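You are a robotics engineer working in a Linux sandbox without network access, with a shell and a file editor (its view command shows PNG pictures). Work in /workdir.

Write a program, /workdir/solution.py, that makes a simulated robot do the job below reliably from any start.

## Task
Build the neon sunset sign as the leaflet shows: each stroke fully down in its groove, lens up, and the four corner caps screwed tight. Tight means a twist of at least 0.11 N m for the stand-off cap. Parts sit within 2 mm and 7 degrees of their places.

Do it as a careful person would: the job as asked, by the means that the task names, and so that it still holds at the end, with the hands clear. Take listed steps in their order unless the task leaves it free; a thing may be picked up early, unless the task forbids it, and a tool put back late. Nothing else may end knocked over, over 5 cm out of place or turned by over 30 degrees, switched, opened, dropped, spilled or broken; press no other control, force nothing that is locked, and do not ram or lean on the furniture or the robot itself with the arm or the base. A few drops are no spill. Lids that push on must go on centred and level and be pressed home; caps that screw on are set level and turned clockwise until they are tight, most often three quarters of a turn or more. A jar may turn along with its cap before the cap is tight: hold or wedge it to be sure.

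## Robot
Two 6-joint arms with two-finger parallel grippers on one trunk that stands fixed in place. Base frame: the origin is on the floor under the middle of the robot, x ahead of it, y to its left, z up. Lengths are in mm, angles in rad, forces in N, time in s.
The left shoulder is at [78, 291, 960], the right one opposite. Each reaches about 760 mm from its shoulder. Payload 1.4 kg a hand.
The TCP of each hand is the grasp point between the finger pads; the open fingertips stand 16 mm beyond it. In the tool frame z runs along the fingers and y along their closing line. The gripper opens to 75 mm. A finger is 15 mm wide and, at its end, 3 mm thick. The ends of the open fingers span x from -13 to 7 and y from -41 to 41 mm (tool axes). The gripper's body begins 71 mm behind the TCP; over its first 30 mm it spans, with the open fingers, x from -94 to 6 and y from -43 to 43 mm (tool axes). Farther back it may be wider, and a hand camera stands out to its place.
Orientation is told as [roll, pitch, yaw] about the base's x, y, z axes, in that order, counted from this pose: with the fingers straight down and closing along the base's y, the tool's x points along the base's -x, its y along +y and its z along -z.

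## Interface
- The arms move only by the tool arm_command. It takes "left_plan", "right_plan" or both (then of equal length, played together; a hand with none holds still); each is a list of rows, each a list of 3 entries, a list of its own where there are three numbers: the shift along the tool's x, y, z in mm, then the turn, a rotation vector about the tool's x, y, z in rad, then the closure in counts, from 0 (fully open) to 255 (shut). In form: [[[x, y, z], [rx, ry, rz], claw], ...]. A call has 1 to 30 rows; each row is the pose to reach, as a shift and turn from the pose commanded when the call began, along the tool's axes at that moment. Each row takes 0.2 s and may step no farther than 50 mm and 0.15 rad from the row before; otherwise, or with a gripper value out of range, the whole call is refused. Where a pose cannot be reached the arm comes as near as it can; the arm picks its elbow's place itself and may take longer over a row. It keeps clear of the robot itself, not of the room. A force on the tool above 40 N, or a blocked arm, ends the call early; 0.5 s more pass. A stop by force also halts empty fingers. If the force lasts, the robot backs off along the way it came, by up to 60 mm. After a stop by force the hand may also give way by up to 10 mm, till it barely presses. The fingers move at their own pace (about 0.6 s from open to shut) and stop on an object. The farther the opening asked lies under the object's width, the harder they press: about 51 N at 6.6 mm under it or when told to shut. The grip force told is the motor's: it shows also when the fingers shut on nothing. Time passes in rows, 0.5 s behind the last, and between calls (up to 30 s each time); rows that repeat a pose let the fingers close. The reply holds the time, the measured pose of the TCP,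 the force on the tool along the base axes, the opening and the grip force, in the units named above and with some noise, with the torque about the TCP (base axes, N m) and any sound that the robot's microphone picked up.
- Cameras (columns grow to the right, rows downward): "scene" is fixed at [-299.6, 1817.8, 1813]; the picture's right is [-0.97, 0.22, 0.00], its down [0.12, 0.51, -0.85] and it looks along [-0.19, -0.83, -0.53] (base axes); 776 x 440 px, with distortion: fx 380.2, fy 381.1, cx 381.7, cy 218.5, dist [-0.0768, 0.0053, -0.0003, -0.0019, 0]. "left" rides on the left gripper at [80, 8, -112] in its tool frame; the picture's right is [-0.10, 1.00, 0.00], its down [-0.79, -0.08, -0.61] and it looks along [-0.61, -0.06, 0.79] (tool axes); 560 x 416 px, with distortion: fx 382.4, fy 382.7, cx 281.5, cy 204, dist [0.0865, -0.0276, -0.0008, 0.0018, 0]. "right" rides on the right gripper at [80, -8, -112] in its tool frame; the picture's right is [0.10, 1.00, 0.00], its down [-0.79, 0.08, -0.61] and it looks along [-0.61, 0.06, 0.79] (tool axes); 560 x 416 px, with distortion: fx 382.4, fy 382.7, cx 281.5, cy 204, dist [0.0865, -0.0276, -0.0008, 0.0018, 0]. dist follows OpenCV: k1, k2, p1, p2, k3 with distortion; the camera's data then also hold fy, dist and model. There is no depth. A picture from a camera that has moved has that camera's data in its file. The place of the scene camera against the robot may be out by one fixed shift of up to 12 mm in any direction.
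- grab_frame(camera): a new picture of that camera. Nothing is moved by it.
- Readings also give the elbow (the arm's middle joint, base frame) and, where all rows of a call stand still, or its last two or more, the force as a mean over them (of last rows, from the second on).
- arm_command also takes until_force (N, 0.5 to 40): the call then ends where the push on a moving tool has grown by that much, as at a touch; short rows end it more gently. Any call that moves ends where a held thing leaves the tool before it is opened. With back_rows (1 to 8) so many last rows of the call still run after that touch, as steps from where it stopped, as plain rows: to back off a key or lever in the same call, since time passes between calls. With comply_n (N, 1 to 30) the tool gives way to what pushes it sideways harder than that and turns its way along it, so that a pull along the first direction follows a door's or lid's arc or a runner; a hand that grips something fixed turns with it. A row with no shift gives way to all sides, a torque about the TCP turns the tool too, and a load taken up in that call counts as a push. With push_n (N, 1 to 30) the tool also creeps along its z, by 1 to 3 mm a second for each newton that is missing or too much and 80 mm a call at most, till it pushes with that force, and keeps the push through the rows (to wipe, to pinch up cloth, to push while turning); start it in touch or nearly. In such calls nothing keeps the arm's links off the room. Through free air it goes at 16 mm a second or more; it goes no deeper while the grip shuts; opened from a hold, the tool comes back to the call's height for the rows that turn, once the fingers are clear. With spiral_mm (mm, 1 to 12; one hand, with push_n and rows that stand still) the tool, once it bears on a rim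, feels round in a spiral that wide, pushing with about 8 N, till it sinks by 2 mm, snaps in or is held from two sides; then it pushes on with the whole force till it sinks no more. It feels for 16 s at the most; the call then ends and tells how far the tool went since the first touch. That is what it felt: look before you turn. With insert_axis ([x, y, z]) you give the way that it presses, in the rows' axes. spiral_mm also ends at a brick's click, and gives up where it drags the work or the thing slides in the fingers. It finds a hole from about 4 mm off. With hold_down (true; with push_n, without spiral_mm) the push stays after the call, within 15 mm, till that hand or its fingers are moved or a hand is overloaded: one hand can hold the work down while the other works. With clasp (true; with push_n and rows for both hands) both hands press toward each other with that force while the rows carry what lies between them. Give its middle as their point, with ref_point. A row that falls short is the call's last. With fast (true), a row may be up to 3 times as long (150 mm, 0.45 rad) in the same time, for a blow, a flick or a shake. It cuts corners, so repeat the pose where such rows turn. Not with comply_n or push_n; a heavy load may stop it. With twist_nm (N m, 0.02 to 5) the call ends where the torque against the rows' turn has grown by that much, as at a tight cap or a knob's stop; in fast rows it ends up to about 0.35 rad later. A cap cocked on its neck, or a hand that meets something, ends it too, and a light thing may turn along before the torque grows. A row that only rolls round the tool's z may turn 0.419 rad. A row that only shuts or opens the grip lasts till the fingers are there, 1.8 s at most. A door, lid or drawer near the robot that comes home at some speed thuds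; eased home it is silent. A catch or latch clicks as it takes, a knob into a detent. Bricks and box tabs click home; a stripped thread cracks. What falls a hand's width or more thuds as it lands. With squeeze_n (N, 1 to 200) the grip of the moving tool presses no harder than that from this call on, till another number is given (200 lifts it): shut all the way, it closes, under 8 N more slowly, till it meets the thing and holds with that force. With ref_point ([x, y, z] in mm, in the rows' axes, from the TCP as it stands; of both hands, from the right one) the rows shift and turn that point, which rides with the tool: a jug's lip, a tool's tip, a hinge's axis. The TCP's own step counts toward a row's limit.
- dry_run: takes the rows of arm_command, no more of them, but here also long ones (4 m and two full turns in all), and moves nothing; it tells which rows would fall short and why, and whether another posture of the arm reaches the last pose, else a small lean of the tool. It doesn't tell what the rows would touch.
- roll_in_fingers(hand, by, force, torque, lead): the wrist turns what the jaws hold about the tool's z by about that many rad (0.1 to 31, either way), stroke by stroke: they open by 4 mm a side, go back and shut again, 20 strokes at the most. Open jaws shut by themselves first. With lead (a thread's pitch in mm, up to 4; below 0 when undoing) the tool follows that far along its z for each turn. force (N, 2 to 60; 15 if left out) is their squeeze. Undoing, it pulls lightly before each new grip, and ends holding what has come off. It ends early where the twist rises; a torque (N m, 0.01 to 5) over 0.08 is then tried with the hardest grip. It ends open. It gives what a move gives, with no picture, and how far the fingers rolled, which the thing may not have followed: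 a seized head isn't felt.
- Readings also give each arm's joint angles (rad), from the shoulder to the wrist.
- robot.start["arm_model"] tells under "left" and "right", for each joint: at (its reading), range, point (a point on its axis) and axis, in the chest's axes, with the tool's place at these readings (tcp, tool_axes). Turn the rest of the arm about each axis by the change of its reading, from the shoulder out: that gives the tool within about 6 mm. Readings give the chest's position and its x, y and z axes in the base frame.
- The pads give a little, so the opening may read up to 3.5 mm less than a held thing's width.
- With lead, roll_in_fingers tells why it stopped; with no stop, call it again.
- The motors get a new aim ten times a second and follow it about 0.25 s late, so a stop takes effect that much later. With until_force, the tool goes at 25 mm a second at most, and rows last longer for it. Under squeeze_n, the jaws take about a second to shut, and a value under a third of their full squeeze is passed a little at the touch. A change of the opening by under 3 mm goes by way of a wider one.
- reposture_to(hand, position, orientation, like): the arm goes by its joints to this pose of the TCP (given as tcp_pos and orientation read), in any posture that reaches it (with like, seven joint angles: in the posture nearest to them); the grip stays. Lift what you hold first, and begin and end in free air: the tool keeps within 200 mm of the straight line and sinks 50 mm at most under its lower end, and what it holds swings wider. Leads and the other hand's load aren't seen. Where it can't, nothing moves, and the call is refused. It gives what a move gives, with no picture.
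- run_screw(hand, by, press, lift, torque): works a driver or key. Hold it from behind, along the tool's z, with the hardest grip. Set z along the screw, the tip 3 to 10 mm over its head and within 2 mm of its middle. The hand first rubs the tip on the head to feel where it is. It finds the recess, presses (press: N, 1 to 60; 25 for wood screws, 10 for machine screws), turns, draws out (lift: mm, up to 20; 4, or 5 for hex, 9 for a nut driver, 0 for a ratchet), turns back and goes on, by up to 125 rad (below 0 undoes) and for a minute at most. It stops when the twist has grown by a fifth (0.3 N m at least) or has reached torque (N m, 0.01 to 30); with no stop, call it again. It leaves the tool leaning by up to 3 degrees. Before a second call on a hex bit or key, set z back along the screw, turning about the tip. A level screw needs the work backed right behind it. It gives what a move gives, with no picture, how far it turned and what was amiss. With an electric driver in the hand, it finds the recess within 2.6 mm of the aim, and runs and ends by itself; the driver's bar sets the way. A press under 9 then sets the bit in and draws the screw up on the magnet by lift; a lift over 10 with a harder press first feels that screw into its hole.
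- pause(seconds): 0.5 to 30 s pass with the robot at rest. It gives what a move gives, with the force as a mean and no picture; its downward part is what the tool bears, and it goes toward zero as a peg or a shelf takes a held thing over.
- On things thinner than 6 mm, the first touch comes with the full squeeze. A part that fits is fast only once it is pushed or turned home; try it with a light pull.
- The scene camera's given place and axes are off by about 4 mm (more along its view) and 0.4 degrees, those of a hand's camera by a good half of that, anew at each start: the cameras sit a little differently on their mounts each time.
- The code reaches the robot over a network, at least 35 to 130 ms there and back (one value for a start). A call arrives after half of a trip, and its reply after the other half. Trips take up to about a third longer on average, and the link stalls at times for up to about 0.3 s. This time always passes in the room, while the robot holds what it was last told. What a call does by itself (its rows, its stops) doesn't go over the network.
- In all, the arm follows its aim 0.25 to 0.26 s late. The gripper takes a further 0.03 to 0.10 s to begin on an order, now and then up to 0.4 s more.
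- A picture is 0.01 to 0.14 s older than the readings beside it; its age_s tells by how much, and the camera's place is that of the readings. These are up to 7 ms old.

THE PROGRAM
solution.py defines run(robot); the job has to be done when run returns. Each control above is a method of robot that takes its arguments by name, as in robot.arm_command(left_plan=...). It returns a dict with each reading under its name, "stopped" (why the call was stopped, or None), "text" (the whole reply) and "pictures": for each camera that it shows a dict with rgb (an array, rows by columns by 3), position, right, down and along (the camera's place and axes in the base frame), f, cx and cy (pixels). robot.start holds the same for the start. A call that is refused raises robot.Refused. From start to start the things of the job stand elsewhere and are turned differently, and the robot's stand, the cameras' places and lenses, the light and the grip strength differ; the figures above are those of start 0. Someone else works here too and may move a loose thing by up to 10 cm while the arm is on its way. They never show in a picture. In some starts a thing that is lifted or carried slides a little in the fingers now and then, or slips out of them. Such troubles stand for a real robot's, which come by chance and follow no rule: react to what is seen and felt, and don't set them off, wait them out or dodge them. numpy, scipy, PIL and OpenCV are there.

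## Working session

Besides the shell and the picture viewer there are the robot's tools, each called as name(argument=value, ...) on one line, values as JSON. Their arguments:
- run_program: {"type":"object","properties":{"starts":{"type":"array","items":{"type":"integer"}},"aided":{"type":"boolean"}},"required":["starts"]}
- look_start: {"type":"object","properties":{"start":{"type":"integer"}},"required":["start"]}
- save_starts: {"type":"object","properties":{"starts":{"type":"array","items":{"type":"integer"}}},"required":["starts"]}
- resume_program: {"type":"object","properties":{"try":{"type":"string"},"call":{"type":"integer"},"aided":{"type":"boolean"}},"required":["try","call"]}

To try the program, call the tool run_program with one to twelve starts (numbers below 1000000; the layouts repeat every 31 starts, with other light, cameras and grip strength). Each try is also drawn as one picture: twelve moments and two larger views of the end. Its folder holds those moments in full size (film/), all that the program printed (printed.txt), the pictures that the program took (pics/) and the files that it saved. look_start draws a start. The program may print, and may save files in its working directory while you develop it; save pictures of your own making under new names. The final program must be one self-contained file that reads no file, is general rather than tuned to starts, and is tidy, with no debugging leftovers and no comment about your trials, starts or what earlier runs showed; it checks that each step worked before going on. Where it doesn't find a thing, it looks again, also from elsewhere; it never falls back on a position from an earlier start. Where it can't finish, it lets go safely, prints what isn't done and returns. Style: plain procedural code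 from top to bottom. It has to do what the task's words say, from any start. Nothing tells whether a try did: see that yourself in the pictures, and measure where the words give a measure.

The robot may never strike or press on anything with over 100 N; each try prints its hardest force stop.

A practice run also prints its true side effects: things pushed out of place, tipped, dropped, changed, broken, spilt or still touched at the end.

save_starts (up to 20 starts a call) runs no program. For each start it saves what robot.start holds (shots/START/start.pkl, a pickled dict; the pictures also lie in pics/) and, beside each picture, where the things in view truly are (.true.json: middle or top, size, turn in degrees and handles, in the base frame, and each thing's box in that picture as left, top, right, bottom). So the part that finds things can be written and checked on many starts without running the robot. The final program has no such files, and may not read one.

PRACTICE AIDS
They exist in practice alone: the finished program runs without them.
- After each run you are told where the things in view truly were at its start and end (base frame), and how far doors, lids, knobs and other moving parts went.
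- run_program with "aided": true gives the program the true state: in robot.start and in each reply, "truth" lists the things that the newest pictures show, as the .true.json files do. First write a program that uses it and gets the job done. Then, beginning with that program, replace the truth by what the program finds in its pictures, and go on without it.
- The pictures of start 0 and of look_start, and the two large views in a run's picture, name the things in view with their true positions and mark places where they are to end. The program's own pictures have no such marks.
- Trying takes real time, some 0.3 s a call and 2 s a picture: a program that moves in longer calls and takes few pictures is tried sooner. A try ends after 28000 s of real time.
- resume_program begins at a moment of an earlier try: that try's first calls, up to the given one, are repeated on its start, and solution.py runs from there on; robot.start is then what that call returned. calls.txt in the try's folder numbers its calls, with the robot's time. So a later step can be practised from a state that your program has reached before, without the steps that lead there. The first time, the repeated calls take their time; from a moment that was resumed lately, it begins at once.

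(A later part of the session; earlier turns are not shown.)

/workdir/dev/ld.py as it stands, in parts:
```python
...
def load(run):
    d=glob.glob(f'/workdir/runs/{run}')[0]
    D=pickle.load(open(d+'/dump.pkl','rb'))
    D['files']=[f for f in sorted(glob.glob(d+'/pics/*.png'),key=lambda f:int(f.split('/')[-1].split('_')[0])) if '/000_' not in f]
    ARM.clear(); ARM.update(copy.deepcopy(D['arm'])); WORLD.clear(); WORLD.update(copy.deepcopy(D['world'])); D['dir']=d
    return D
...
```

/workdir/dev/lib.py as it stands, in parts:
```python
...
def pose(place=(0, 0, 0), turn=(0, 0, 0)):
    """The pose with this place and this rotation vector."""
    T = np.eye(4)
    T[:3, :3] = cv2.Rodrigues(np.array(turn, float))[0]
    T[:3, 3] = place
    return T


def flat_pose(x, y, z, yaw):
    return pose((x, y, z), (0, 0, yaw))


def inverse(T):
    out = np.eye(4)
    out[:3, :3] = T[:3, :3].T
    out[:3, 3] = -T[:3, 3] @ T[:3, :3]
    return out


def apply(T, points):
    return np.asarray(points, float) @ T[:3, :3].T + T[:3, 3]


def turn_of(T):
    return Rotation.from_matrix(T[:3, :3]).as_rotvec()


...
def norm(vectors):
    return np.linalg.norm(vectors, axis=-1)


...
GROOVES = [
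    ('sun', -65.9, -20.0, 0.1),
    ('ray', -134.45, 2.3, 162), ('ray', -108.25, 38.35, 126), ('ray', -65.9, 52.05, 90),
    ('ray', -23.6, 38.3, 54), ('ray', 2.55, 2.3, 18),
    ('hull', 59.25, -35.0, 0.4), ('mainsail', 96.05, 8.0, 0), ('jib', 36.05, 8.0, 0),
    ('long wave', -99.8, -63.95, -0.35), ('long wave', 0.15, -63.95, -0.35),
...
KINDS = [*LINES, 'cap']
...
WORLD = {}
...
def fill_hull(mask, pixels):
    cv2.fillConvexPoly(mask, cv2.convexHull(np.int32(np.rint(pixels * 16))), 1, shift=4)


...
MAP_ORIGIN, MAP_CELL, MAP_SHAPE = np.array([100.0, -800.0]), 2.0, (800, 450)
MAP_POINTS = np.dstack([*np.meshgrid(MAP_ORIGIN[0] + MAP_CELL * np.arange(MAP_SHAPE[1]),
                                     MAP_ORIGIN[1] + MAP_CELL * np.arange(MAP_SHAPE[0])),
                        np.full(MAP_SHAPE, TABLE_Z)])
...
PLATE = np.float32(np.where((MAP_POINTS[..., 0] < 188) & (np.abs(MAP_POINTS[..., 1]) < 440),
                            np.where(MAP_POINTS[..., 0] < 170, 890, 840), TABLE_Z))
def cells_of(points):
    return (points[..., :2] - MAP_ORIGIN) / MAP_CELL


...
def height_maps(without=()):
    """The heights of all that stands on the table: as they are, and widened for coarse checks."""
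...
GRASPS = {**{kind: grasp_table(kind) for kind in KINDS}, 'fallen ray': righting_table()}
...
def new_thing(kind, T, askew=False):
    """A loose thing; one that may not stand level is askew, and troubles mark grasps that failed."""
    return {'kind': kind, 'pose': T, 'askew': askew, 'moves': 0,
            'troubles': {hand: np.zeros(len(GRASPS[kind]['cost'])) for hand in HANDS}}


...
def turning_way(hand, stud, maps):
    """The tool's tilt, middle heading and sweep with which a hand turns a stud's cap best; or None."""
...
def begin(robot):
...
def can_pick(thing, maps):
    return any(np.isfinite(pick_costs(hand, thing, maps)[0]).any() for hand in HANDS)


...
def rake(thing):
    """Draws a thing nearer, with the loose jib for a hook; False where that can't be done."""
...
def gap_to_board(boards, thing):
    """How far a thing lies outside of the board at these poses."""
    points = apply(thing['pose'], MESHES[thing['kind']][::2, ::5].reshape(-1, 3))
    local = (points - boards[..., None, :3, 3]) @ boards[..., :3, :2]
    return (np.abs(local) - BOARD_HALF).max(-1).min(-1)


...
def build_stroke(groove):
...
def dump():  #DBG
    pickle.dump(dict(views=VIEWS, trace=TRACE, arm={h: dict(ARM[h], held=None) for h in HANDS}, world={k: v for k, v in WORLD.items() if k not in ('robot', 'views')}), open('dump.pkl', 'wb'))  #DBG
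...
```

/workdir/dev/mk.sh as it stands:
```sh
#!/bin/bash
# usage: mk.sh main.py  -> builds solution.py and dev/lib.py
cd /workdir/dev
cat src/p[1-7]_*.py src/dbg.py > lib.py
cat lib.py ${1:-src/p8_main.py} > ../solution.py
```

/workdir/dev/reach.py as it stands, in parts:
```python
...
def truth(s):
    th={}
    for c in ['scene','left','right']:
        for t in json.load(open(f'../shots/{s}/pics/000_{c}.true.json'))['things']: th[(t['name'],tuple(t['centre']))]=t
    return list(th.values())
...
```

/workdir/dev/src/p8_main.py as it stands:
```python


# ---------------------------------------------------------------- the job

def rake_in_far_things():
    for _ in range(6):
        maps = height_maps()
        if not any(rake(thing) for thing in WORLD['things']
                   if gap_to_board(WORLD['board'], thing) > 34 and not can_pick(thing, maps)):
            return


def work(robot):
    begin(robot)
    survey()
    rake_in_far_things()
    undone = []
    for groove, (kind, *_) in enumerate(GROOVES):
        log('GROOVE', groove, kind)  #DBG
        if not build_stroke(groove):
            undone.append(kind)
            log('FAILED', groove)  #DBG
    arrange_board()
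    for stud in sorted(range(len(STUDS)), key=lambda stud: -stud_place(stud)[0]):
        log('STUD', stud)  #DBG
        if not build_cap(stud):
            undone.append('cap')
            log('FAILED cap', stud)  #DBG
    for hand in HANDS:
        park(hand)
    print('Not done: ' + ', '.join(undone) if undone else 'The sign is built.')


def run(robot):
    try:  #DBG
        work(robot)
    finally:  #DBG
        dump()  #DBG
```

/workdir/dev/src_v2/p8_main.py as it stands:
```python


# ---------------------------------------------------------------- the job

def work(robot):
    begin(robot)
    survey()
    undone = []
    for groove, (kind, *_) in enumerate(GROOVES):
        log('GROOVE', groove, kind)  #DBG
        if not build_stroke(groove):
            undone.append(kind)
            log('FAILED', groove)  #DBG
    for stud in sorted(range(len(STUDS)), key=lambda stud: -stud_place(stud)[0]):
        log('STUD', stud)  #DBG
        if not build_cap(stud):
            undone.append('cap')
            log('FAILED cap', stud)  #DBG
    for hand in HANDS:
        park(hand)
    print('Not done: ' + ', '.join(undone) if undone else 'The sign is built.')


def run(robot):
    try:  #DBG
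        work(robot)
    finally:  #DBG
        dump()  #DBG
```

```bash
cd /workdir/dev; cat > oracle.py <<'EOF'
# whole-job dry run: kinematic robot, oracle vision; catches slips in the code and dead ends in the planning
import sys,time,os,types,math,pickle,numpy as np
src=open('/workdir/dev/lib.py').read()+open('/workdir/dev/src/p8_main.py').read()
def make(s,verbose):
    M=types.ModuleType('m'); exec(compile(src,'/workdir/dev/full.py','exec'),M.__dict__); g=M.__dict__
    import ld
    W,A=M.WORLD,M.ARM; out=[]
    def log(*a):
        line=' '.join(str(np.round(x,1).tolist() if isinstance(x,(np.ndarray,float,np.floating)) else x) for x in a)
        if verbose and not line.startswith(' '): print('[%.0f]'%W.get('time',0),line,flush=True)
        out.append(line)
    g['log']=log; g['trace']=lambda *a:None; g['keep_view']=lambda *a:None; g['dump']=lambda:None
    class Fake:
        class Refused(Exception): pass
        def __init__(r):
            r.start=pickle.load(open(f'/workdir/shots/{s}/start.pkl','rb')); r.r=dict(r.start); r.T={}; r.shut={h:0 for h in M.HANDS}
            for h in M.HANDS:
                T=M.pose(r.r[h+'_tcp_pos']); T[:3,:3]=M.Rotation.from_euler('xyz',r.r[h+'_orientation']).as_matrix()@M.FINGERS_DOWN; r.T[h]=T
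        def arm_command(r,**k):
            for h in M.HANDS:
                if h+'_plan' in k:
                    p=k[h+'_plan']; prev=np.eye(4); f=3 if k.get('fast') else 1
                    for row in p:
                        T=M.pose(row[0],row[1]); d=M.inverse(prev)@T; assert M.norm(d[:3,3])<=50*f and M.norm(M.turn_of(d))<=.15*f; prev=T
                    r.T[h]=r.T[h]@T; r.r[h+'_tcp_pos']=r.T[h][:3,3].tolist(); r.r[h+'_orientation']=M.Rotation.from_matrix(r.T[h][:3,:3]@M.FINGERS_DOWN).as_euler('xyz').tolist()
                    r.r[h+'_width']=max(75*(1-p[-1][2]/255),r.shut[h])
            r.r['t']+=.2*len(p)+.6; r.r['text']=''; r.r['stopped']=None; return r.r
        def grab_frame(r,camera): r.r['t']+=.3; return {'pictures':{camera:r.start['pictures'][camera]}}
    R=Fake()
    def survey():
        T=ld.truth(s); b=[t for t in T if 'board' in t['name']][0]
        W['board']=M.flat_pose(*b['centre'][:2],770,math.radians(b['yaw']))
        W['things']=[M.new_thing(ld.KN[t['name']],M.flat_pose(*t['centre'][:2],740,math.radians(t['yaw']))) for t in T if t['name'] in ld.KN]
        fx=M.PLATE.copy()
        for t in T:
            if t['name'] not in ld.KN and 'board' not in t['name']:
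                m=np.zeros(M.MAP_SHAPE,np.uint8); P=M.flat_pose(*t['centre'][:2],0,math.radians(t['yaw']))
                M.fill_hull(m,M.cells_of(M.apply(P,np.c_[np.sign(M.STUDS)*np.array(t['size'][:2])/2,np.zeros(4)])))
                if t['name']=='leaflet':
                    behind=M.MAP_CELL*(np.arange(M.MAP_SHAPE[1])-m.argmax(1)[:,None]); fx=np.maximum(fx,m*(740+np.minimum(20+2*behind,265)))
                else: fx=np.maximum(fx,m*t['foot_top_z'][1])
        W['fixtures']=np.float32(fx)
        front=min([t['pose'][0,3] for t in W['things']]+[b['centre'][0]-120])-35
        W['table']=np.uint8((M.MAP_POINTS[...,0]>max(front,195))&(M.MAP_POINTS[...,0]<front+700)&(abs(M.MAP_POINTS[...,1])<600)); W['unseen']=0*W['table']
        log('N',len(W['things']))
    g['survey']=survey; g['refit']=lambda *a,**k:True; g['see_board']=lambda *a,**k:True; g['locate_board']=lambda *a,**k:True
    g['see_grip']=lambda view,*a:A[view['hand']]['held'].update(view=view)
    g['seat_offset']=lambda *a:0.5; g['cap_height']=lambda *a:0.0
    def wrapf(name,before=None,after=None):
        f=g[name]
        def w(*a,**k):
            if before: before(*a,**k)
            x=f(*a,**k); return after(x,*a,**k) if after else x
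        g[name]=w
    def shut(h,w): R.shut[h]=w
    wrapf('pick',lambda p:shut(p['hand'],M.GRASPS[p['thing']['kind']]['width'][p['grasp']]-1))
    wrapf('let_go',None,lambda x,h,room:shut(h,0))
    wrapf('pull_board',lambda goal:[shut(h,5) for h in M.HANDS],lambda x,goal:([shut(h,0) for h in M.HANDS],x)[1])
    wrapf('press_in',None,lambda x,*a:True); wrapf('press_on',None,lambda x,*a:True)
    def tighten(h,stud):
        way=M.turning_way(h,stud,M.height_maps()); log('TURNING',h,way and np.degrees([way['tilt'],way['sweep']])); return True
    g['tighten']=tighten
    def search(kind,near):
        log('SEARCH',kind,near)
        if W.get('raked') is not None and W['raked']['kind']==kind: W['things'].append(W.pop('raked')); return True
        return False
    g['search']=search
    wrapf('rake',lambda t:W.update(raked=t))
    return M,R,out
if __name__=='__main__':
    open('/workdir/dev/full.py','w').write(src)
    for s in [int(a) for a in sys.argv[1:] if a!='-v']:
        t0=time.time(); M,R,out=make(s,'-v' in sys.argv); M.print=lambda *a:out.append('END '+str(a)); M.run(R)
        c=lambda k:sum(l.startswith(k) for l in out)
        print(s,out[0],'picks',c('closed'),'down',c('DOWN'),'away',c('AWAY'),'pull',c('PULL'),'rake',c('RAKE'),[l for l in out if l.startswith('FAILED')],[l[8:] for l in out if l.startswith('TURNING')],[l[8:] for l in out if l.startswith('ARRANGE')],'sim %.0f cpu %.0f'%(R.r['t'],time.time()-t0),flush=True)
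EOF
export OMP_NUM_THREADS=1 OPENBLAS_NUM_THREADS=1; timeout 500 python3 oracle.py 17 -v 2>&1 | cut -c1-200 | tail -120
```

```text
[0] N 15
[0] PLAN jib ('right', 2.7, [540.0, -333.0, 740.0], 'tilt', 50, 'skew', 0, '')
[11] closed 7.0 0.0 level 740.0 miss [-0.0, 0.0, -0.0]
[11] RAKE ray [767.0, -402.0] [764.2, -428.9, 743.0]
[29] DOWN jib [-4.6, -6.6, -13.7]
[32] SEARCH ray [707.6, -393.4, 740.0]
[32] PLAN jib ('left', 2.0, [407.0, 201.0, 740.0], 'tilt', 50, 'skew', 0, '')
[45] closed 7.0 0.0 level 740.0 miss [-0.0, 0.0, -0.0]
[45] RAKE short wave [752.0, 180.0] [736.9, 145.5, 743.0]
[63] DOWN jib [-0.5, 2.8, -6.6]
[66] SEARCH short wave [692.9, 190.3, 740.0]
[66] GROOVE 0 sun
[66] PLAN sun ('left', 5.6, [755.0, 267.0, 740.0], 'tilt', 50, 'skew', 0, [316.0, -128.0])
[76] closed 7.0 0.0 level 740.0 miss [0.0, -0.0, 0.0]
[83] DOWN sun [-2.8, 5.1, -9.4]
[86] PLAN sun ('right', 2.2, [313.0, -123.0, 740.0], 'tilt', 0, 'skew', 0, '')
[100] closed 7.0 0.0 level 740.0 miss [-0.0, -0.0, -0.0]
[100] WAY 0 220 9 1.5 elbow 2.0
[116] GROOVE 1 ray
[116] PLAN ray ('right', 1.0, [427.0, -449.0, 740.0], 'tilt', 8, 'skew', 0, '')
[124] closed 7.0 0.0 level 740.0 miss [0.0, -0.0, 0.0]
[124] WAY 1 180 9 0.8 elbow 1.7
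[139] GROOVE 2 ray
[139] PLAN ray ('right', 1.7, [277.0, -266.0, 740.0], 'tilt', 0, 'skew', 0, '')
[146] closed 7.0 0.0 level 740.0 miss [-0.0, -0.0, -0.0]
[146] WAY 2 180 9 1.0 elbow 2.4
[159] GROOVE 3 ray
[159] PLAN ray ('right', 1.8, [302.0, 166.0, 740.0], 'tilt', 8, 'skew', 0, '')
[167] closed 7.0 0.0 level 740.0 miss [0.0, 0.0, 0.0]
[167] WAY 3 180 9 0.7 elbow 0.5
[181] GROOVE 4 ray
[181] PLAN ray ('left', 1.7, [401.0, 346.0, 740.0], 'tilt', 22, 'skew', 0, '')
[193] closed 7.0 0.0 level 740.0 miss [-0.0, -0.0, -0.0]
[193] WAY 4 180 9 0.8 elbow 2.3
[206] GROOVE 5 ray
[206] PLAN ray ('right', 3.8, [708.0, -393.0, 740.0], 'tilt', 46, 'skew', 0, '')
[219] closed 33.0 0.0 level 740.0 miss [0.0, -0.0, 0.0]
[219] WAY 5 0 9 0.7 elbow 0.8
[231] GROOVE 6 hull
[231] PLAN hull ('right', 5.0, [691.0, -410.0, 740.0], 'tilt', 46, 'skew', 0, [412.0, 208.0])
[239] closed 7.0 0.0 level 740.0 miss [0.0, -0.0, 0.0]
[246] DOWN hull [-4.3, -6.6, -12.9]
[249] PLAN hull ('left', 2.6, [408.0, 201.0, 740.0], 'tilt', 29, 'skew', 0, '')
[262] closed 7.0 0.0 level 740.0 miss [-0.0, 0.0, -0.0]
[262] WAY 6 52 9 1.7 elbow 2.1
[278] GROOVE 7 mainsail
[278] PLAN mainsail ('left', 1.6, [511.0, 214.0, 740.0], 'tilt', 15, 'skew', 0, '')
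[285] closed 7.0 0.0 level 740.0 miss [0.0, -0.0, 0.0]
[285] WAY 7 120 9 1.0 elbow 1.5
[295] GROOVE 8 jib
[295] PLAN jib ('left', 1.5, [315.0, 19.0, 740.0], 'tilt', 15, 'skew', 0, '')
[305] closed 7.0 0.0 level 740.0 miss [-0.0, 0.0, -0.0]
[305] WAY 8 -35 9 1.2 elbow 1.9
[317] GROOVE 9 long wave
[317] PLAN long wave ('right', 3.1, [393.0, -314.0, 740.0], 'tilt', -16, 'skew', 0, '')
[329] closed 7.0 0.0 level 740.0 miss [-0.0, -0.0, -0.0]
[329] WAY 9 -10 9 0.9 elbow 1.4
[346] GROOVE 10 long wave
[346] PLAN long wave ('left', 3.2, [483.0, 345.0, 740.0], 'tilt', 41, 'skew', 0, '')
[357] closed 7.0 0.0 level 740.0 miss [-0.0, -0.0, -0.0]
[357] WAY 10 -10 9 1.6 elbow 2.3
[370] GROOVE 11 long wave
[370] PLAN long wave ('left', 3.1, [303.0, 296.0, 740.0], 'tilt', 29, 'skew', 0, '')
[378] closed 7.0 0.0 level 740.0 miss [-0.0, -0.0, -0.0]
[378] WAY 11 -10 9 1.5 elbow 2.6
[391] GROOVE 12 short wave
[391] PLAN short wave None
[391] ARRANGE [524.0, -52.0] 94.0 [419.0, -7.0] 86.0
[391] AWAY short wave [339.0, -232.0] [460.0, -368.0]
[402] closed 7.0 0.0 level 740.0 miss [-0.0, -0.0, -0.0]
[409] DOWN short wave [-1.7, 1.0, -5.9]
[412] PULL 3 left [-61.2, 43.4, 0.0] tilt 8
[428] PULL 0 right [-55.9, -50.0, 0.0] tilt 22
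[443] PULL 0 right [26.0, 16.6, 0.0] tilt 8
[455] PULL 0 right [-28.9, -15.7, 0.0] tilt 15
[466] PULL 0 right [31.0, 14.0, 0.0] tilt 8
[478] PULL 0 right [-31.0, -12.6, 0.0] tilt 15
[490] PULL 2 right [30.6, -4.1, 0.0] tilt 0
[501] PULL 2 right [-29.8, -4.9, 0.0] tilt 0
[511] PULL 2 right [31.0, 11.1, 0.0] tilt 0
[521] PULL 2 right [-32.0, -15.1, 0.0] tilt 0
[531] PLAN short wave ('right', 1.2, [458.0, -367.0, 740.0], 'tilt', 8, 'skew', 0, '')
[539] closed 7.0 0.0 level 740.0 miss [0.0, -0.0, 0.0]
[539] WAY 12 170 9 1.0 elbow 1.7
[552] GROOVE 13 short wave
[552] PLAN short wave ('left', 7.4, [693.0, 190.0, 740.0], 'tilt', 41, 'skew', 4, [484.0, 256.0])
[565] closed 7.0 0.0 level 740.0 miss [0.0, -0.0, 0.0]
[571] DOWN short wave [-2.9, 1.5, -6.8]
[574] PLAN short wave ('left', 1.5, [481.0, 258.0, 740.0], 'tilt', 15, 'skew', 0, '')
[581] closed 7.0 0.0 level 740.0 miss [0.0, -0.0, 0.0]
[581] WAY 13 -10 9 1.2 elbow 1.6
[593] GROOVE 14 gull
[593] PLAN gull ('right', 1.3, [317.0, -423.0, 740.0], 'tilt', 0, 'skew', 0, '')
[604] closed 7.0 0.0 level 740.0 miss [-0.0, 0.0, -0.0]
[604] WAY 14 165 9 0.6 elbow 2.1
[627] GROOVE 15 gull
[627] SEARCH gull [395.3, -28.8, 770.0]
[627] FAILED 15
[627] ARRANGE [395.3, -28.8] 83.3 [395.3, -28.8] 83.3
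[627] STUD 1
[627] SEARCH cap [395.3, -28.8, 770.0]
[627] FAILED cap 1
[627] STUD 0
[627] SEARCH cap [395.3, -28.8, 770.0]
[627] FAILED cap 0
[627] STUD 3
[627] SEARCH cap [395.3, -28.8, 770.0]
[627] FAILED cap 3
[627] STUD 2
[627] SEARCH cap [395.3, -28.8, 770.0]
[627] FAILED cap 2
17 N 15 picks 21 down 6 away 1 pull 10 rake 2 ['FAILED 15', 'FAILED cap 1', 'FAILED cap 0', 'FAILED cap 3', 'FAILED cap 2'] [] ['[524.0, -52.0] 94.0 [419.0, -7.0] 86.0', '[395.3, -28.8] 83.3 [395.3, -
```

```bash
cd /workdir/dev; python3 - <<'EOF'
import re
p='src/p8_main.py'; s=open(p).read()
old=s[s.index('def rake_in_far_things'):s.index('def work(robot)')]
new='''def rake_in_far_things():
    """While the jib is still loose, draws in what will be out of reach when its turn comes."""
    def too_far(thing):
        turn = KINDS.index(thing['kind']) if thing['kind'] in KINDS else len(KINDS)
        earlier = [other for other in WORLD['things'] if other['kind'] in KINDS[:turn]]
        return gap_to_board(WORLD['board'], thing) > 34 and not can_pick(thing, height_maps(without=earlier))

    for _ in range(6):
        if not any(rake(thing) for thing in WORLD['things'] if too_far(thing)):
            return


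'''
s=s.replace(old,new).replace("    rake_in_far_things()\n    undone","    undone").replace("        log('GROOVE', groove, kind)  #DBG\n","        log('GROOVE', groove, kind)  #DBG\n        if kind == 'jib':\n            rake_in_far_things()\n")
open(p,'w').write(s)
EOF
cat > x_main.py <<'EOF'

def work(robot):
    begin(robot)
    survey()
    for groove in (1, 6, 14):
        log('GROOVE', groove, GROOVES[groove][0])
        build_stroke(groove)
        if WORLD['time'] > 260: break

def run(robot):
    try:
        work(robot)
    finally:
        dump()
EOF
./mk.sh x_main.py
export OMP_NUM_THREADS=1 OPENBLAS_NUM_THREADS=1
(nohup python3 oracle.py 0 2 4 6 8 10 12 14 16 18 20 22 24 26 28 30 > /tmp/or0.txt 2>&1 &) ; (nohup python3 oracle.py 1 3 5 7 9 11 13 15 17 19 21 23 25 27 29 > /tmp/or1.txt 2>&1 &)
```

```text
(no output)
```

run_program(starts=[0,2,4], aided=true)

```text
start 0: the program ran to its end; ended at 239 s after 143 calls; force stops 0; side effects: none; picture: runs/017_start0/film.png
truly, at the start (base frame, mm): grooved backboard middle [498.0, -26.0, 760.0], turned -95.0 degrees; neon sun middle [485.0, 318.0, 748.0], turned 123.0 degrees; neon ray middle [432.0, 231.0, 748.0], turned -164.0 degrees; neon ray middle [346.0, 328.0, 748.0], turned -123.0 degrees; neon ray middle [341.0, -314.0, 748.0], turned 141.0 degrees; neon ray middle [396.0, -432.0, 748.0], turned 116.0 degrees; neon ray middle [322.0, -129.0, 748.0], turned -109.0 degrees; neon hull middle [475.0, -391.0, 748.0], turned -165.0 degrees; neon mainsail middle [698.0, 337.0, 748.0], turned 20.0 degrees; neon jib middle [431.0, -315.0, 748.0], turned -90.0 degrees; long neon wave middle [331.0, 227.0, 748.0], turned 41.0 degrees; long neon wave middle [654.0,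 -364.0, 748.0], turned 99.0 degrees; long neon wave middle [428.0, 419.0, 748.0], turned 50.0 degrees; short neon wave middle [620.0, 262.0, 748.0], turned 97.0 degrees; neon gull middle [574.0, -411.0, 748.0], turned 160.0 degrees; neon gull middle [317.0, 46.0, 748.0], turned 12.0 degrees
truly, at the end (base frame, mm): grooved backboard middle [503.0, -30.0, 760.0], turned -96.0 degrees; neon sun middle [485.0, 318.0, 748.0], turned 123.0 degrees; neon ray middle [518.0, 104.0, 774.0], turned -113.0 degrees; neon ray middle [346.0, 328.0, 748.0], turned -123.0 degrees; neon mainsail middle [698.0, 337.0, 748.0], turned 20.0 degrees; neon jib middle [431.0, -315.0, 748.0], turned -90.0 degrees; long neon wave middle [331.0, 227.0, 748.0], turned 41.0 degrees; long neon wave middle [428.0, 419.0, 748.0], turned 50.0 degrees; short neon wave middle [620.0, 262.0, 748.0], turned 97.0 degrees; neon gull middle [601.0, 74.0, 774.0], turned -88.0 degrees; neon gull middle [348.0, 127.0, 748.0], turned 49.0 degrees; stand-off cap middle [566.0, 277.0, 747.0], turned -136.0 degrees; leaflet middle [797.0, 17.0, 873.0], turned -93.0 degrees; folded teal t-shirt middle [472.0, 647.0, 771.0], turned -89.0 degrees; folded teal t-shirt middle [464.0, 639.0, 750.0], turned -91.0 degrees

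start 2: the program ran to its end; ended at 435 s after 274 calls; force stops 2, the hardest at 40 N; side effects: none; picture: runs/017_start2/film.png
truly, at the start (base frame, mm): grooved backboard middle [480.0, -7.0, 760.0], turned -92.0 degrees; neon sun middle [314.0, 185.0, 748.0], turned -86.0 degrees; neon ray middle [435.0, 376.0, 748.0], turned 179.0 degrees; neon ray middle [232.0, 35.0, 748.0], turned 64.0 degrees; neon ray middle [539.0, -296.0, 748.0], turned 102.0 degrees; neon ray middle [353.0, -337.0, 748.0], turned 99.0 degrees; neon ray middle [686.0, -319.0, 748.0], turned -156.0 degrees; neon hull middle [558.0, -360.0, 748.0], turned 4.0 degrees; neon mainsail middle [581.0, 398.0, 748.0], turned -48.0 degrees; neon jib middle [276.0, -67.0, 748.0], turned -13.0 degrees; long neon wave middle [606.0, 289.0, 748.0], turned -169.0 degrees; long neon wave middle [446.0, -320.0, 748.0], turned 166.0 degrees; long neon wave middle [335.0, 424.0, 748.0], turned -41.0 degrees; short neon wave middle [361.0, -408.0, 748.0], turned 26.0 degrees; neon gull middle [308.0, -278.0, 748.0], turned 22.0 degrees; neon gull middle [577.0, 216.0, 748.0], turned -58.0 degrees
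truly, at the end (base frame, mm): grooved backboard middle [490.0, -7.0, 760.0], turned -94.0 degrees; neon sun middle [314.0, 185.0, 748.0], turned -86.0 degrees; neon ray middle [539.0, -296.0, 748.0], turned 102.0 degrees; neon ray middle [353.0, -337.0, 748.0], turned 99.0 degrees; neon ray middle [686.0, -319.0, 748.0], turned -156.0 degrees; neon mainsail middle [581.0, 398.0, 748.0], turned -48.0 degrees; neon jib middle [276.0, -67.0, 748.0], turned -13.0 degrees; long neon wave middle [606.0, 289.0, 748.0], turned -169.0 degrees; long neon wave middle [446.0, -320.0, 748.0], turned 166.0 degrees; short neon wave middle [361.0, -408.0, 748.0], turned 26.0 degrees; neon gull middle [308.0, -278.0, 748.0], turned 22.0 degrees; neon gull middle [585.0, 98.0, 774.0], turned -86.0 degrees; stand-off cap middle [359.0, -225.0, 747.0], turned 151.0 degrees; stand-off cap middle [503.0, -234.0, 747.0], turned -106.0 degrees; stand-off cap middle [406.0, -219.0, 747.0], turned 15.0 degrees; leaflet middle [746.0, -68.0, 873.0], turned -86.0 degrees

start 4: the program ran to its end; ended at 292 s after 172 calls; force stops 0; side effects: none; picture: runs/017_start4/film.png
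truly, at the start (base frame, mm): grooved backboard middle [418.0, -94.0, 760.0], turned -86.0 degrees; neon sun middle [446.0, 398.0, 748.0], turned -13.0 degrees; neon ray middle [264.0, 267.0, 748.0], turned 170.0 degrees; neon ray middle [624.0, 275.0, 748.0], turned -178.0 degrees; neon ray middle [258.0, -431.0, 748.0], turned 168.0 degrees; neon ray middle [485.0, -344.0, 748.0], turned -113.0 degrees; neon ray middle [617.0, -290.0, 748.0], turned 28.0 degrees; neon hull middle [450.0, -456.0, 748.0], turned -162.0 degrees; neon mainsail middle [662.0, 373.0, 748.0], turned -41.0 degrees; neon jib middle [639.0, -349.0, 748.0], turned 88.0 degrees; long neon wave middle [348.0, 186.0, 748.0], turned -172.0 degrees; long neon wave middle [238.0, -359.0, 748.0], turned -13.0 degrees; long neon wave middle [601.0, 160.0, 748.0], turned -62.0 degrees; short neon wave middle [309.0, -456.0, 748.0], turned -82.0 degrees; short neon wave middle [273.0, 415.0, 748.0], turned 69.0 degrees; neon gull middle [588.0, -444.0, 748.0], turned 95.0 degrees
truly, at the end (base frame, mm): grooved backboard middle [418.0, -90.0, 760.0], turned -85.0 degrees; neon sun middle [446.0, 398.0, 748.0], turned -13.0 degrees; neon ray middle [264.0, 267.0, 748.0], turned 170.0 degrees; neon ray middle [624.0, 275.0, 748.0], turned -178.0 degrees; neon ray middle [258.0, -431.0, 748.0], turned 168.0 degrees; neon ray middle [408.0, 44.0, 774.0], turned 77.0 degrees; neon ray middle [617.0, -290.0, 748.0], turned 28.0 degrees; neon hull middle [402.0, -185.0, 774.0], turned -85.0 degrees; neon mainsail middle [662.0, 373.0, 748.0], turned -41.0 degrees; neon jib middle [639.0, -349.0, 748.0], turned 88.0 degrees; long neon wave middle [348.0, 186.0, 748.0], turned -172.0 degrees; long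 neon wave middle [238.0, -359.0, 748.0], turned -13.0 degrees; long neon wave middle [601.0, 160.0, 748.0], turned -62.0 degrees; short neon wave middle [309.0, -456.0, 748.0], turned -82.0 degrees; short neon wave middle [273.0, 415.0, 748.0], turned 69.0 degrees; neon gull middle [588.0, -444.0, 748.0], turned 95.0 degrees
```

```bash
cd /workdir/runs; sed -n '/GROOVE/,$p' 017_start0/log.txt | grep -v settle | cut -c1-170; cat /tmp/or?.txt | cut -c1-330
```

```text
[93 c64 v29] GROOVE 1 ray
[93 c64 v29] PLAN ray ('left', 1.0, [440.0, 229.0, 740.0], 'tilt', 8, 'skew', 0, '')
[103 c66 v30]   refit ray [-0.83, -1.59, -0.1] 0.09 49 0.98 0.3
[104 c68 v31]   refit ray [0.35, 0.08, -0.15] 0.21 42 0.84 0.44
[107 c70 v31] closed 7.1 51.4 level 739.75 miss [0.02, -0.3, 0.58]
[107 c71 v32]   grip [-0.07, 0.06, 0.0] [0.0, -0.0, -0.9] 20 0.95
[107 c71 v32] WAY 1 0 9 0.81 elbow 1.74
[110 c73 v33]   grip [-0.0, 0.15, 0.0] [0.0, -0.0, 0.19] 20 0.95
[110 c73 v33]   board [0.04, -1.84, 0.16] [-0.18, -0.04, -0.14] 182 0.94
[112 c74 v33]   I near [-3.13, 5.48, 0.27] [0.21, 9.06, 0.05]
[113 c75 v33]   I touch [-2.99, 5.43, -0.13] [0.21, 9.06, 0.05]
[113 c75 v33]   grip [-0.08, 0.01, 0.0] [0.0, -0.0, 0.07] 20 1.0
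[113 c75 v33]   I ref [-3.05, 5.47, 0.01] [0.21, 9.06, 0.12]
[115 c76 v33]   slide 1.8 [0.05, -8.47] [-4.01, 2.85, -0.08]
[117 c77 v33]   slide 3.1 [1.01, -5.85] [-2.15, -2.96, -0.39]
[118 c78 v33]   slide 3.1 [-1.85, 6.46] [-4.75, 4.4, -4.75]
[120 c79 v33]   I along [4.31, 0.57, -5.57] [0.46, 8.26, 0.18]
[124 c80 v33]   I level [5.02, 3.08, -4.16] [0.75, -0.35, 0.1]
[127 c81 v33]   I final [-0.04, -0.64, -4.0] [-0.17, -0.0, -0.04]
[134 c86 v34]   board [0.56, -0.43, 0.06] [0.09, 0.12, -0.3] 380 0.9
[134 c86 v34]   offset 1 0.84 (43, 0.93) ('neon ray', [512.0, 106.0, 774.0], -112.0, 0, [766.0, 781.0])
[134 c86 v34] GROOVE 6 hull
[134 c86 v34] PLAN hull ('right', 1.7, [472.0, -395.0, 740.0], 'tilt', 8, 'skew', 0, '')
[140 c89 v35]   refit hull [0.95, 0.92, -0.32] 0.18 74 0.87 0.42
[142 c91 v36]   refit hull [0.37, -0.32, 0.21] -0.03 73 0.81 0.56
[145 c93 v36] closed 6.8 51.1 level 739.89 miss [-0.44, -0.55, -0.45]
[145 c94 v37]   grip [0.46, -0.91, -0.0] [-0.0, -0.0, 0.19] 46 0.92
[145 c94 v37] WAY 6 25 9 1.41 elbow 1.57
[148 c96 v38]   grip [-0.05, -0.47, -0.0] [0.0, 0.0, 0.79] 38 0.78
[148 c96 v38]   board [2.16, 0.84, 0.64] [0.16, -0.01, 0.07] 455 0.85
[150 c97 v38]   I near [-3.3, 4.79, 3.78] [4.02, 7.76, 0.57]
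[151 c98 v38]   I touch [-3.13, 3.39, -0.29] [3.95, 8.02, -0.28]
[151 c98 v38]   grip [0.17, 0.05, -0.0] [0.0, 0.01, -0.14] 37 0.76
[151 c98 v38]   I ref [-3.03, 3.18, -0.03] [3.95, 8.02, -0.43]
[153 c99 v38]   slide 1.8 [0.03, -6.18] [-3.63, -0.08, -1.02]
[155 c100 v38]   slide 2.7 [0.63, -2.92] [-3.41, -1.21, -1.02]
[157 c101 v38]   slide 3.2 [0.41, -1.79] [-3.51, -6.02, -3.68]
[159 c102 v38]   I along [2.47, -2.32, -4.97] [3.58, 7.28, 0.01]
[162 c103 v38]   I level [4.48, -0.74, -4.24] [0.19, -0.01, 0.7]
[165 c104 v38]   I final [0.52, -1.41, -5.7] [0.05, 0.35, 0.11]
[172 c109 v39]   board [1.2, -2.23, -0.32] [-0.14, 0.01, 0.48] 518 0.95
[172 c109 v39]   offset 6 0.72 (103, 0.94) ('neon hull', [467.0, -119.0, 774.0], -95.0, 0, [766.0, 781.0])
[172 c109 v39] GROOVE 14 gull
[172 c109 v39] PLAN gull ('left', 2.6, [322.0, 46.0, 740.0], 'tilt', 29, 'skew', 0, '')
[179 c112 v40]   take_in gull [('cap', [331.0, -12.0, 740.0], 0.9), ('gull', [338.0, 87.0, 740.0], 0.38)]
[179 c112 v40] SEARCH gull [322.13, 45.86, 740.0]
[183 c114 v41]   take_in gull [('gull', [354.0, 126.0, 740.0], 0.75), ('gull', [354.0, 126.0, 740.0], 0.78), ('cap', [330.0, -11.0, 740.0], 0.64), ('cap', [332.0, -69.0, 
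[183 c114 v41] PLAN gull ('right', 3.8, [570.0, -416.0, 740.0], 'tilt', 46, 'skew', 0, '')
[190 c117 v42]   refit gull [0.67, 0.5, -0.38] -0.73 31 0.74 0.58
[192 c119 v43]   refit gull [0.26, 0.2, 0.35] -0.43 33 0.53 0.81
[195 c121 v43] closed 7.2 50.6 level 739.96 miss [-0.18, -0.01, 0.43]
[195 c122 v44]   grip [-0.81, -0.35, 0.0] [0.0, -0.0, 1.21] 16 0.4
[195 c122 v44] WAY 14 15 9 1.53 elbow 1.51
[199 c124 v45]   grip [0.15, -0.76, -0.0] [-0.0, 0.0, -2.23] 10 0.26
[199 c124 v45]   board [-1.71, 0.44, -0.99] [0.04, 0.12, 0.06] 60 0.68
[201 c125 v45]   I near [-2.62, 5.64, 4.3] [3.82, 8.16, 0.27]
[202 c126 v45]   I touch [-3.64, 3.58, -0.82] [3.0, 8.5, 0.22]
[202 c126 v45]   grip [2.55, -2.11, -0.0] [0.0, 0.0, -1.68] 9 0.23
[202 c126 v45]   I ref [-3.52, 3.54, -0.01] [3.0, 8.5, 0.22]
[204 c127 v45]   slide 1.8 [0.52, -6.54] [-2.09, 2.32, -0.21]
[206 c128 v45]   slide 3.1 [-0.91, -5.32] [-5.22, 1.84, -0.08]
[208 c129 v45]   slide 4.4 [2.22, -4.84] [-0.7, -1.9, -4.02]
[210 c130 v45]   I along [6.38, 0.34, -5.14] [3.55, 7.72, -0.43]
[214 c131 v45]   I level [9.61, 1.61, -3.8] [0.58, -0.43, -0.37]
[216 c132 v45]   I final [2.24, 1.39, -4.81] [0.42, 0.01, -0.05]
[228 c138 v46]   board [7.56, -2.95, 0.38] [-0.05, -0.02, -1.24] 296 0.93
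[228 c138 v46]   offset 14 2.22 (27, 0.64) ('neon gull', [601.0, 74.0, 774.0], -88.0, 0, [766.0, 781.0])
[231 c140 v47]   board [-0.25, 0.88, 0.82] [-0.22, -0.0, 0.23] 121 0.96
[231 c140 v47]   offset 14 1.21 (38, 0.76) ('neon gull', [601.0, 74.0, 774.0], -88.0, 0, [766.0, 781.0])
[239 c143 v48]   board [-1.14, -0.34, -0.38] [0.25, 0.01, -0.13] 171 0.95
[239 c143 v48]   offset 14 1.25 (44, 0.96) ('neon gull', [601.0, 74.0, 774.0], -88.0, 0, [766.0, 781.0])
0 N 15 picks 16 down 1 away 0 pull 10 rake 0 ['FAILED 13', 'FAILED cap 3', 'FAILED cap 2', 'FAILED cap 1', 'FAILED cap 0'] [] ['[498.0, -26.0] -95.0 [438.0, -26.0] -87.0'] sim 496 cpu 6
2 N 15 picks 16 down 1 away 0 pull 10 rake 0 ['FAILED 13', 'FAILED cap 2', 'FAILED cap 3', 'FAILED cap 0', 'FAILED cap 1'] [] ['[480.0, -7.0] -92.0 [435.0, 8.0] -92.0'] sim 496 cpu 6
4 N 15 picks 17 down 2 away 0 pull 0 rake 0 ['FAILED 15', 'FAILED cap 3', 'FAILED cap 2', 'FAILED cap 1', 'FAILED cap 0'] [] ['[418.0, -94.0] -86.0 [418.0, -94.0] -86.0'] sim 408 cpu 6
6 N 15 picks 18 down 3 away 0 pull 10 rake 0 ['FAILED 15', 'FAILED cap 2', 'FAILED cap 3', 'FAILED cap 0', 'FAILED cap 1'] [] ['[524.0, -106.0] -88.0 [419.0, -61.0] -88.0'] sim 561 cpu 7
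8 N 15 picks 20 down 5 away 0 pull 10 rake 0 ['FAILED 15', 'FAILED cap 2', 'FAILED cap 3', 'FAILED cap 0', 'FAILED cap 1'] [] ['[530.0, -160.0] -90.0 [455.0, -40.0] -90.0'] sim 570 cpu 8
10 N 15 picks 16 down 1 away 0 pull 10 rake 0 ['FAILED 5', 'FAILED cap 3', 'FAILED cap 2', 'FAILED cap 1', 'FAILED cap 0'] [] ['[492.0, -21.0] -85.0 [432.0, -36.0] -85.0'] sim 500 cpu 6
12 N 15 picks 17 down 3 away 1 pull 10 rake 0 ['FAILED 4', 'FAILED 5', 'FAILED cap 2', 'FAILED cap 3', 'FAILED cap 0', 'FAILED cap 1'] [] ['[590.0, -66.0] -92.0 [515.0, -36.0] -92.0', '[525.2, -60.6] -94.8 [525.2, -60.6] -94.8', '[525.2, -60.6] -94.8 [525.2, -60.6] -94.8'] sim 544 cpu 8
14 N 11 picks 11 down 0 away 0 pull 0 rake 0 ['FAILED 4', 'FAILED 5', 'FAILED 8', 'FAILED 11', 'FAILED 13', 'FAILED 15', 'FAILED cap 3', 'FAILED cap 0', 'FAILED cap 1'] ['left [0.0, 149.0]'] ['[369.0, 93.0] -90.0 [369.0, 93.0] -90.0'] sim 270 cpu 3
16 N 15 picks 21 down 6 away 1 pull 10 rake 0 ['FAILED 4', 'FAILED 5', 'FAILED cap 3', 'FAILED cap 0', 'FAILED cap 1'] ['left [8.0, 112.0]'] ['[530.0, -110.0] -90.0 [440.0, -5.0] -90.0'] sim 619 cpu 8
18 N 15 picks 16 down 1 away 0 pull 0 rake 0 ['FAILED 13', 'FAILED 15', 'FAILED cap 2', 'FAILED cap 1', 'FAILED cap 0'] ['right [0.0, 149.0]'] ['[424.0, -62.0] -89.0 [424.0, -62.0] -89.0'] sim 417 cpu 7
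20 N 15 picks 20 down 5 away 1 pull 10 rake 1 ['FAILED 5', 'FAILED cap 2', 'FAILED cap 3', 'FAILED cap 0', 'FAILED cap 1'] [] ['[530.0, -60.0] -90.0 [455.0, -60.0] -90.0', '[433.5, -78.1] -94.4 [433.5, -78.1] -94.4'] sim 583 cpu 11
22 N 15 picks 16 down 1 away 0 pull 10 rake 0 ['FAILED 8', 'FAILED 13', 'FAILED cap 2', 'FAILED cap 1', 'FAILED cap 0'] ['right [22.0, 149.0]'] ['[464.0, 0.0] -84.0 [434.0, 15.0] -92.0'] sim 495 cpu 7
24 N 15 picks 18 down 3 away 0 pull 10 rake 0 ['FAILED 15', 'FAILED cap 3', 'FAILED cap 2', 'FAILED cap 1', 'FAILED cap 0'] [] ['[480.0, -110.0] -90.0 [435.0, -80.0] -82.0'] sim 590 cpu 9
26 N 15 picks 19 down 4 away 0 pull 10 rake 0 ['FAILED 15', 'FAILED cap 3', 'FAILED cap 2', 'FAILED cap 1', 'FAILED cap 0'] [] ['[529.0, 55.0] -89.0 [439.0, -5.0] -89.0'] sim 551 cpu 8
28 N 15 picks 23 down 8 away 1 pull 10 rake 2 ['FAILED 15', 'FAILED cap 3', 'FAILED cap 2', 'FAILED cap 1', 'FAILED cap 0'] [] ['[530.0, 40.0] -90.0 [455.0, 25.0] -90.0', '[475.9, 48.7] -86.6 [475.9, 48.7] -86.6', '[475.9, 48.7] -86.6 [475.9, 48.7] -86.6'] sim 635 cpu 12
30 N 15 picks 18 down 3 away 0 pull 10 rake 0 ['FAILED 5', 'FAILED 13', 'FAILED cap 2', 'FAILED cap 1', 'FAILED cap 0'] ['right [22.0, 149.0]'] ['[461.0, 39.0] -92.0 [431.0, 39.0] -92.0'] sim 547 cpu 6
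1 N 15 picks 17 down 2 away 0 pull 10 rake 0 ['FAILED 5', 'FAILED cap 2', 'FAILED cap 3', 'FAILED cap 0', 'FAILED cap 1'] [] ['[481.0, 70.0] -90.0 [421.0, 70.0] -98.0'] sim 527 cpu 7
3 N 15 picks 18 down 3 away 1 pull 10 rake 0 ['FAILED 5', 'FAILED 13', 'FAILED cap 3', 'FAILED cap 0', 'FAILED cap 1'] ['left [22.0, 84.0]'] ['[480.0, -60.0] -90.0 [420.0, -45.0] -90.0'] sim 563 cpu 7
5 N 15 picks 18 down 3 away 0 pull 0 rake 0 ['FAILED 15', 'FAILED cap 2', 'FAILED cap 3', 'FAILED cap 0', 'FAILED cap 1'] [] ['[396.0, -61.0] -92.0 [396.0, -61.0] -92.0'] sim 438 cpu 7
7 N 15 picks 20 down 5 away 2 pull 10 rake 0 ['FAILED 4', 'FAILED 5', 'FAILED 13', 'FAILED cap 0', 'FAILED cap 1'] ['right [46.0, 84.0]', 'right [0.0, 149.0]'] ['[480.0, -60.0] -90.0 [420.0, -45.0] -90.0'] sim 613 cpu 7
9 N 15 picks 17 down 2 away 2 pull 10 rake 0 ['FAILED 4', 'FAILED 5', 'FAILED 12', 'FAILED 13', 'FAILED 15'] ['left [8.0, 149.0]', 'right [22.0, 149.0]', 'left [0.0, 149.0]', 'right [0.0, 149.0]'] ['[473.0, 42.0] -83.0 [428.0, 27.0] -91.0'] sim 575 cpu 7
11 N 15 picks 21 down 6 away 1 pull 10 rake 0 ['FAILED 15', 'FAILED cap 0', 'FAILED cap 1', 'FAILED cap 2', 'FAILED cap 3'] [] ['[601.0, 8.0] 87.0 [481.0, 8.0] 95.0', '[461.2, -14.3] 90.3 [461.2, -14.3] 90.3'] sim 598 cpu 8
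13 N 15 picks 19 down 4 away 0 pull 0 rake 0 ['FAILED 4', 'FAILED 5', 'FAILED cap 2', 'FAILED cap 1', 'FAILED cap 0'] ['right [0.0, 149.0]'] ['[404.0, -128.0] -86.0 [404.0, -128.0] -86.0'] sim 472 cpu 7
15 N 15 picks 17 down 2 away 0 pull 0 rake 0 ['FAILED 15', 'FAILED cap 2', 'FAILED cap 3', 'FAILED cap 0', 'FAILED cap 1'] [] ['[530.0, -10.0] -90.0 [530.0, -10.0] -90.0'] sim 385 cpu 5
17 N 15 picks 21 down 6 away 1 pull 10 rake 2 ['FAILED 15', 'FAILED cap 1', 'FAILED cap 0', 'FAILED cap 3', 'FAILED cap 2'] [] ['[524.0, -52.0] 94.0 [434.0, -37.0] 94.0', '[412.5, -54.7] 89.9 [412.5, -54.7] 89.9'] sim 603 cpu 11
19 N 15 picks 17 down 2 away 0 pull 10 rake 0 ['FAILED 5', 'FAILED cap 0', 'FAILED cap 2', 'FAILED cap 1', 'FAILED cap 3'] [] ['[535.0, -59.0] -179.0 [535.0, -119.0] 133.0'] sim 530 cpu 8
21 N 15 picks 17 down 2 away 0 pull 10 rake 0 ['FAILED 5', 'FAILED 15', 'FAILED cap 2', 'FAILED cap 1', 'FAILED cap 0'] ['left [46.0, 96.0]'] ['[498.0, 59.0] -91.0 [423.0, 44.0] -91.0'] sim 570 cpu 7
23 N 15 picks 20 down 5 away 0 pull 10 rake 1 ['FAILED 5', 'FAILED 15', 'FAILED cap 3', 'FAILED cap 0', 'FAILED cap 1'] ['right [46.0, 100.0]'] ['[428.0, -93.0] -94.0 [413.0, -93.0] -86.0'] sim 629 cpu 11
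25 N 15 picks 17 down 2 away 0 pull 0 rake 0 ['FAILED 15', 'FAILED cap 2', 'FAILED cap 3', 'FAILED cap 0', 'FAILED cap 1'] [] ['[430.0, 40.0] -90.0 [430.0, 40.0] -90.0'] sim 394 cpu 6
27 N 15 picks 21 down 6 away 0 pull 10 rake 0 ['FAILED 3', 'FAILED 4', 'FAILED 5', 'FAILED cap 1', 'FAILED cap 0'] ['right [8.0, 149.0]', 'left [0.0, 149.0]'] ['[527.0, -1.0] -89.0 [437.0, -16.0] -89.0'] sim 617 cpu 9
29 N 15 picks 17 down 2 away 0 pull 10 rake 0 ['FAILED 5', 'FAILED cap 3', 'FAILED cap 2', 'FAILED cap 1', 'FAILED cap 0'] [] ['[480.0, -110.0] -90.0 [420.0, -95.0] -82.0'] sim 527 cpu 6
```

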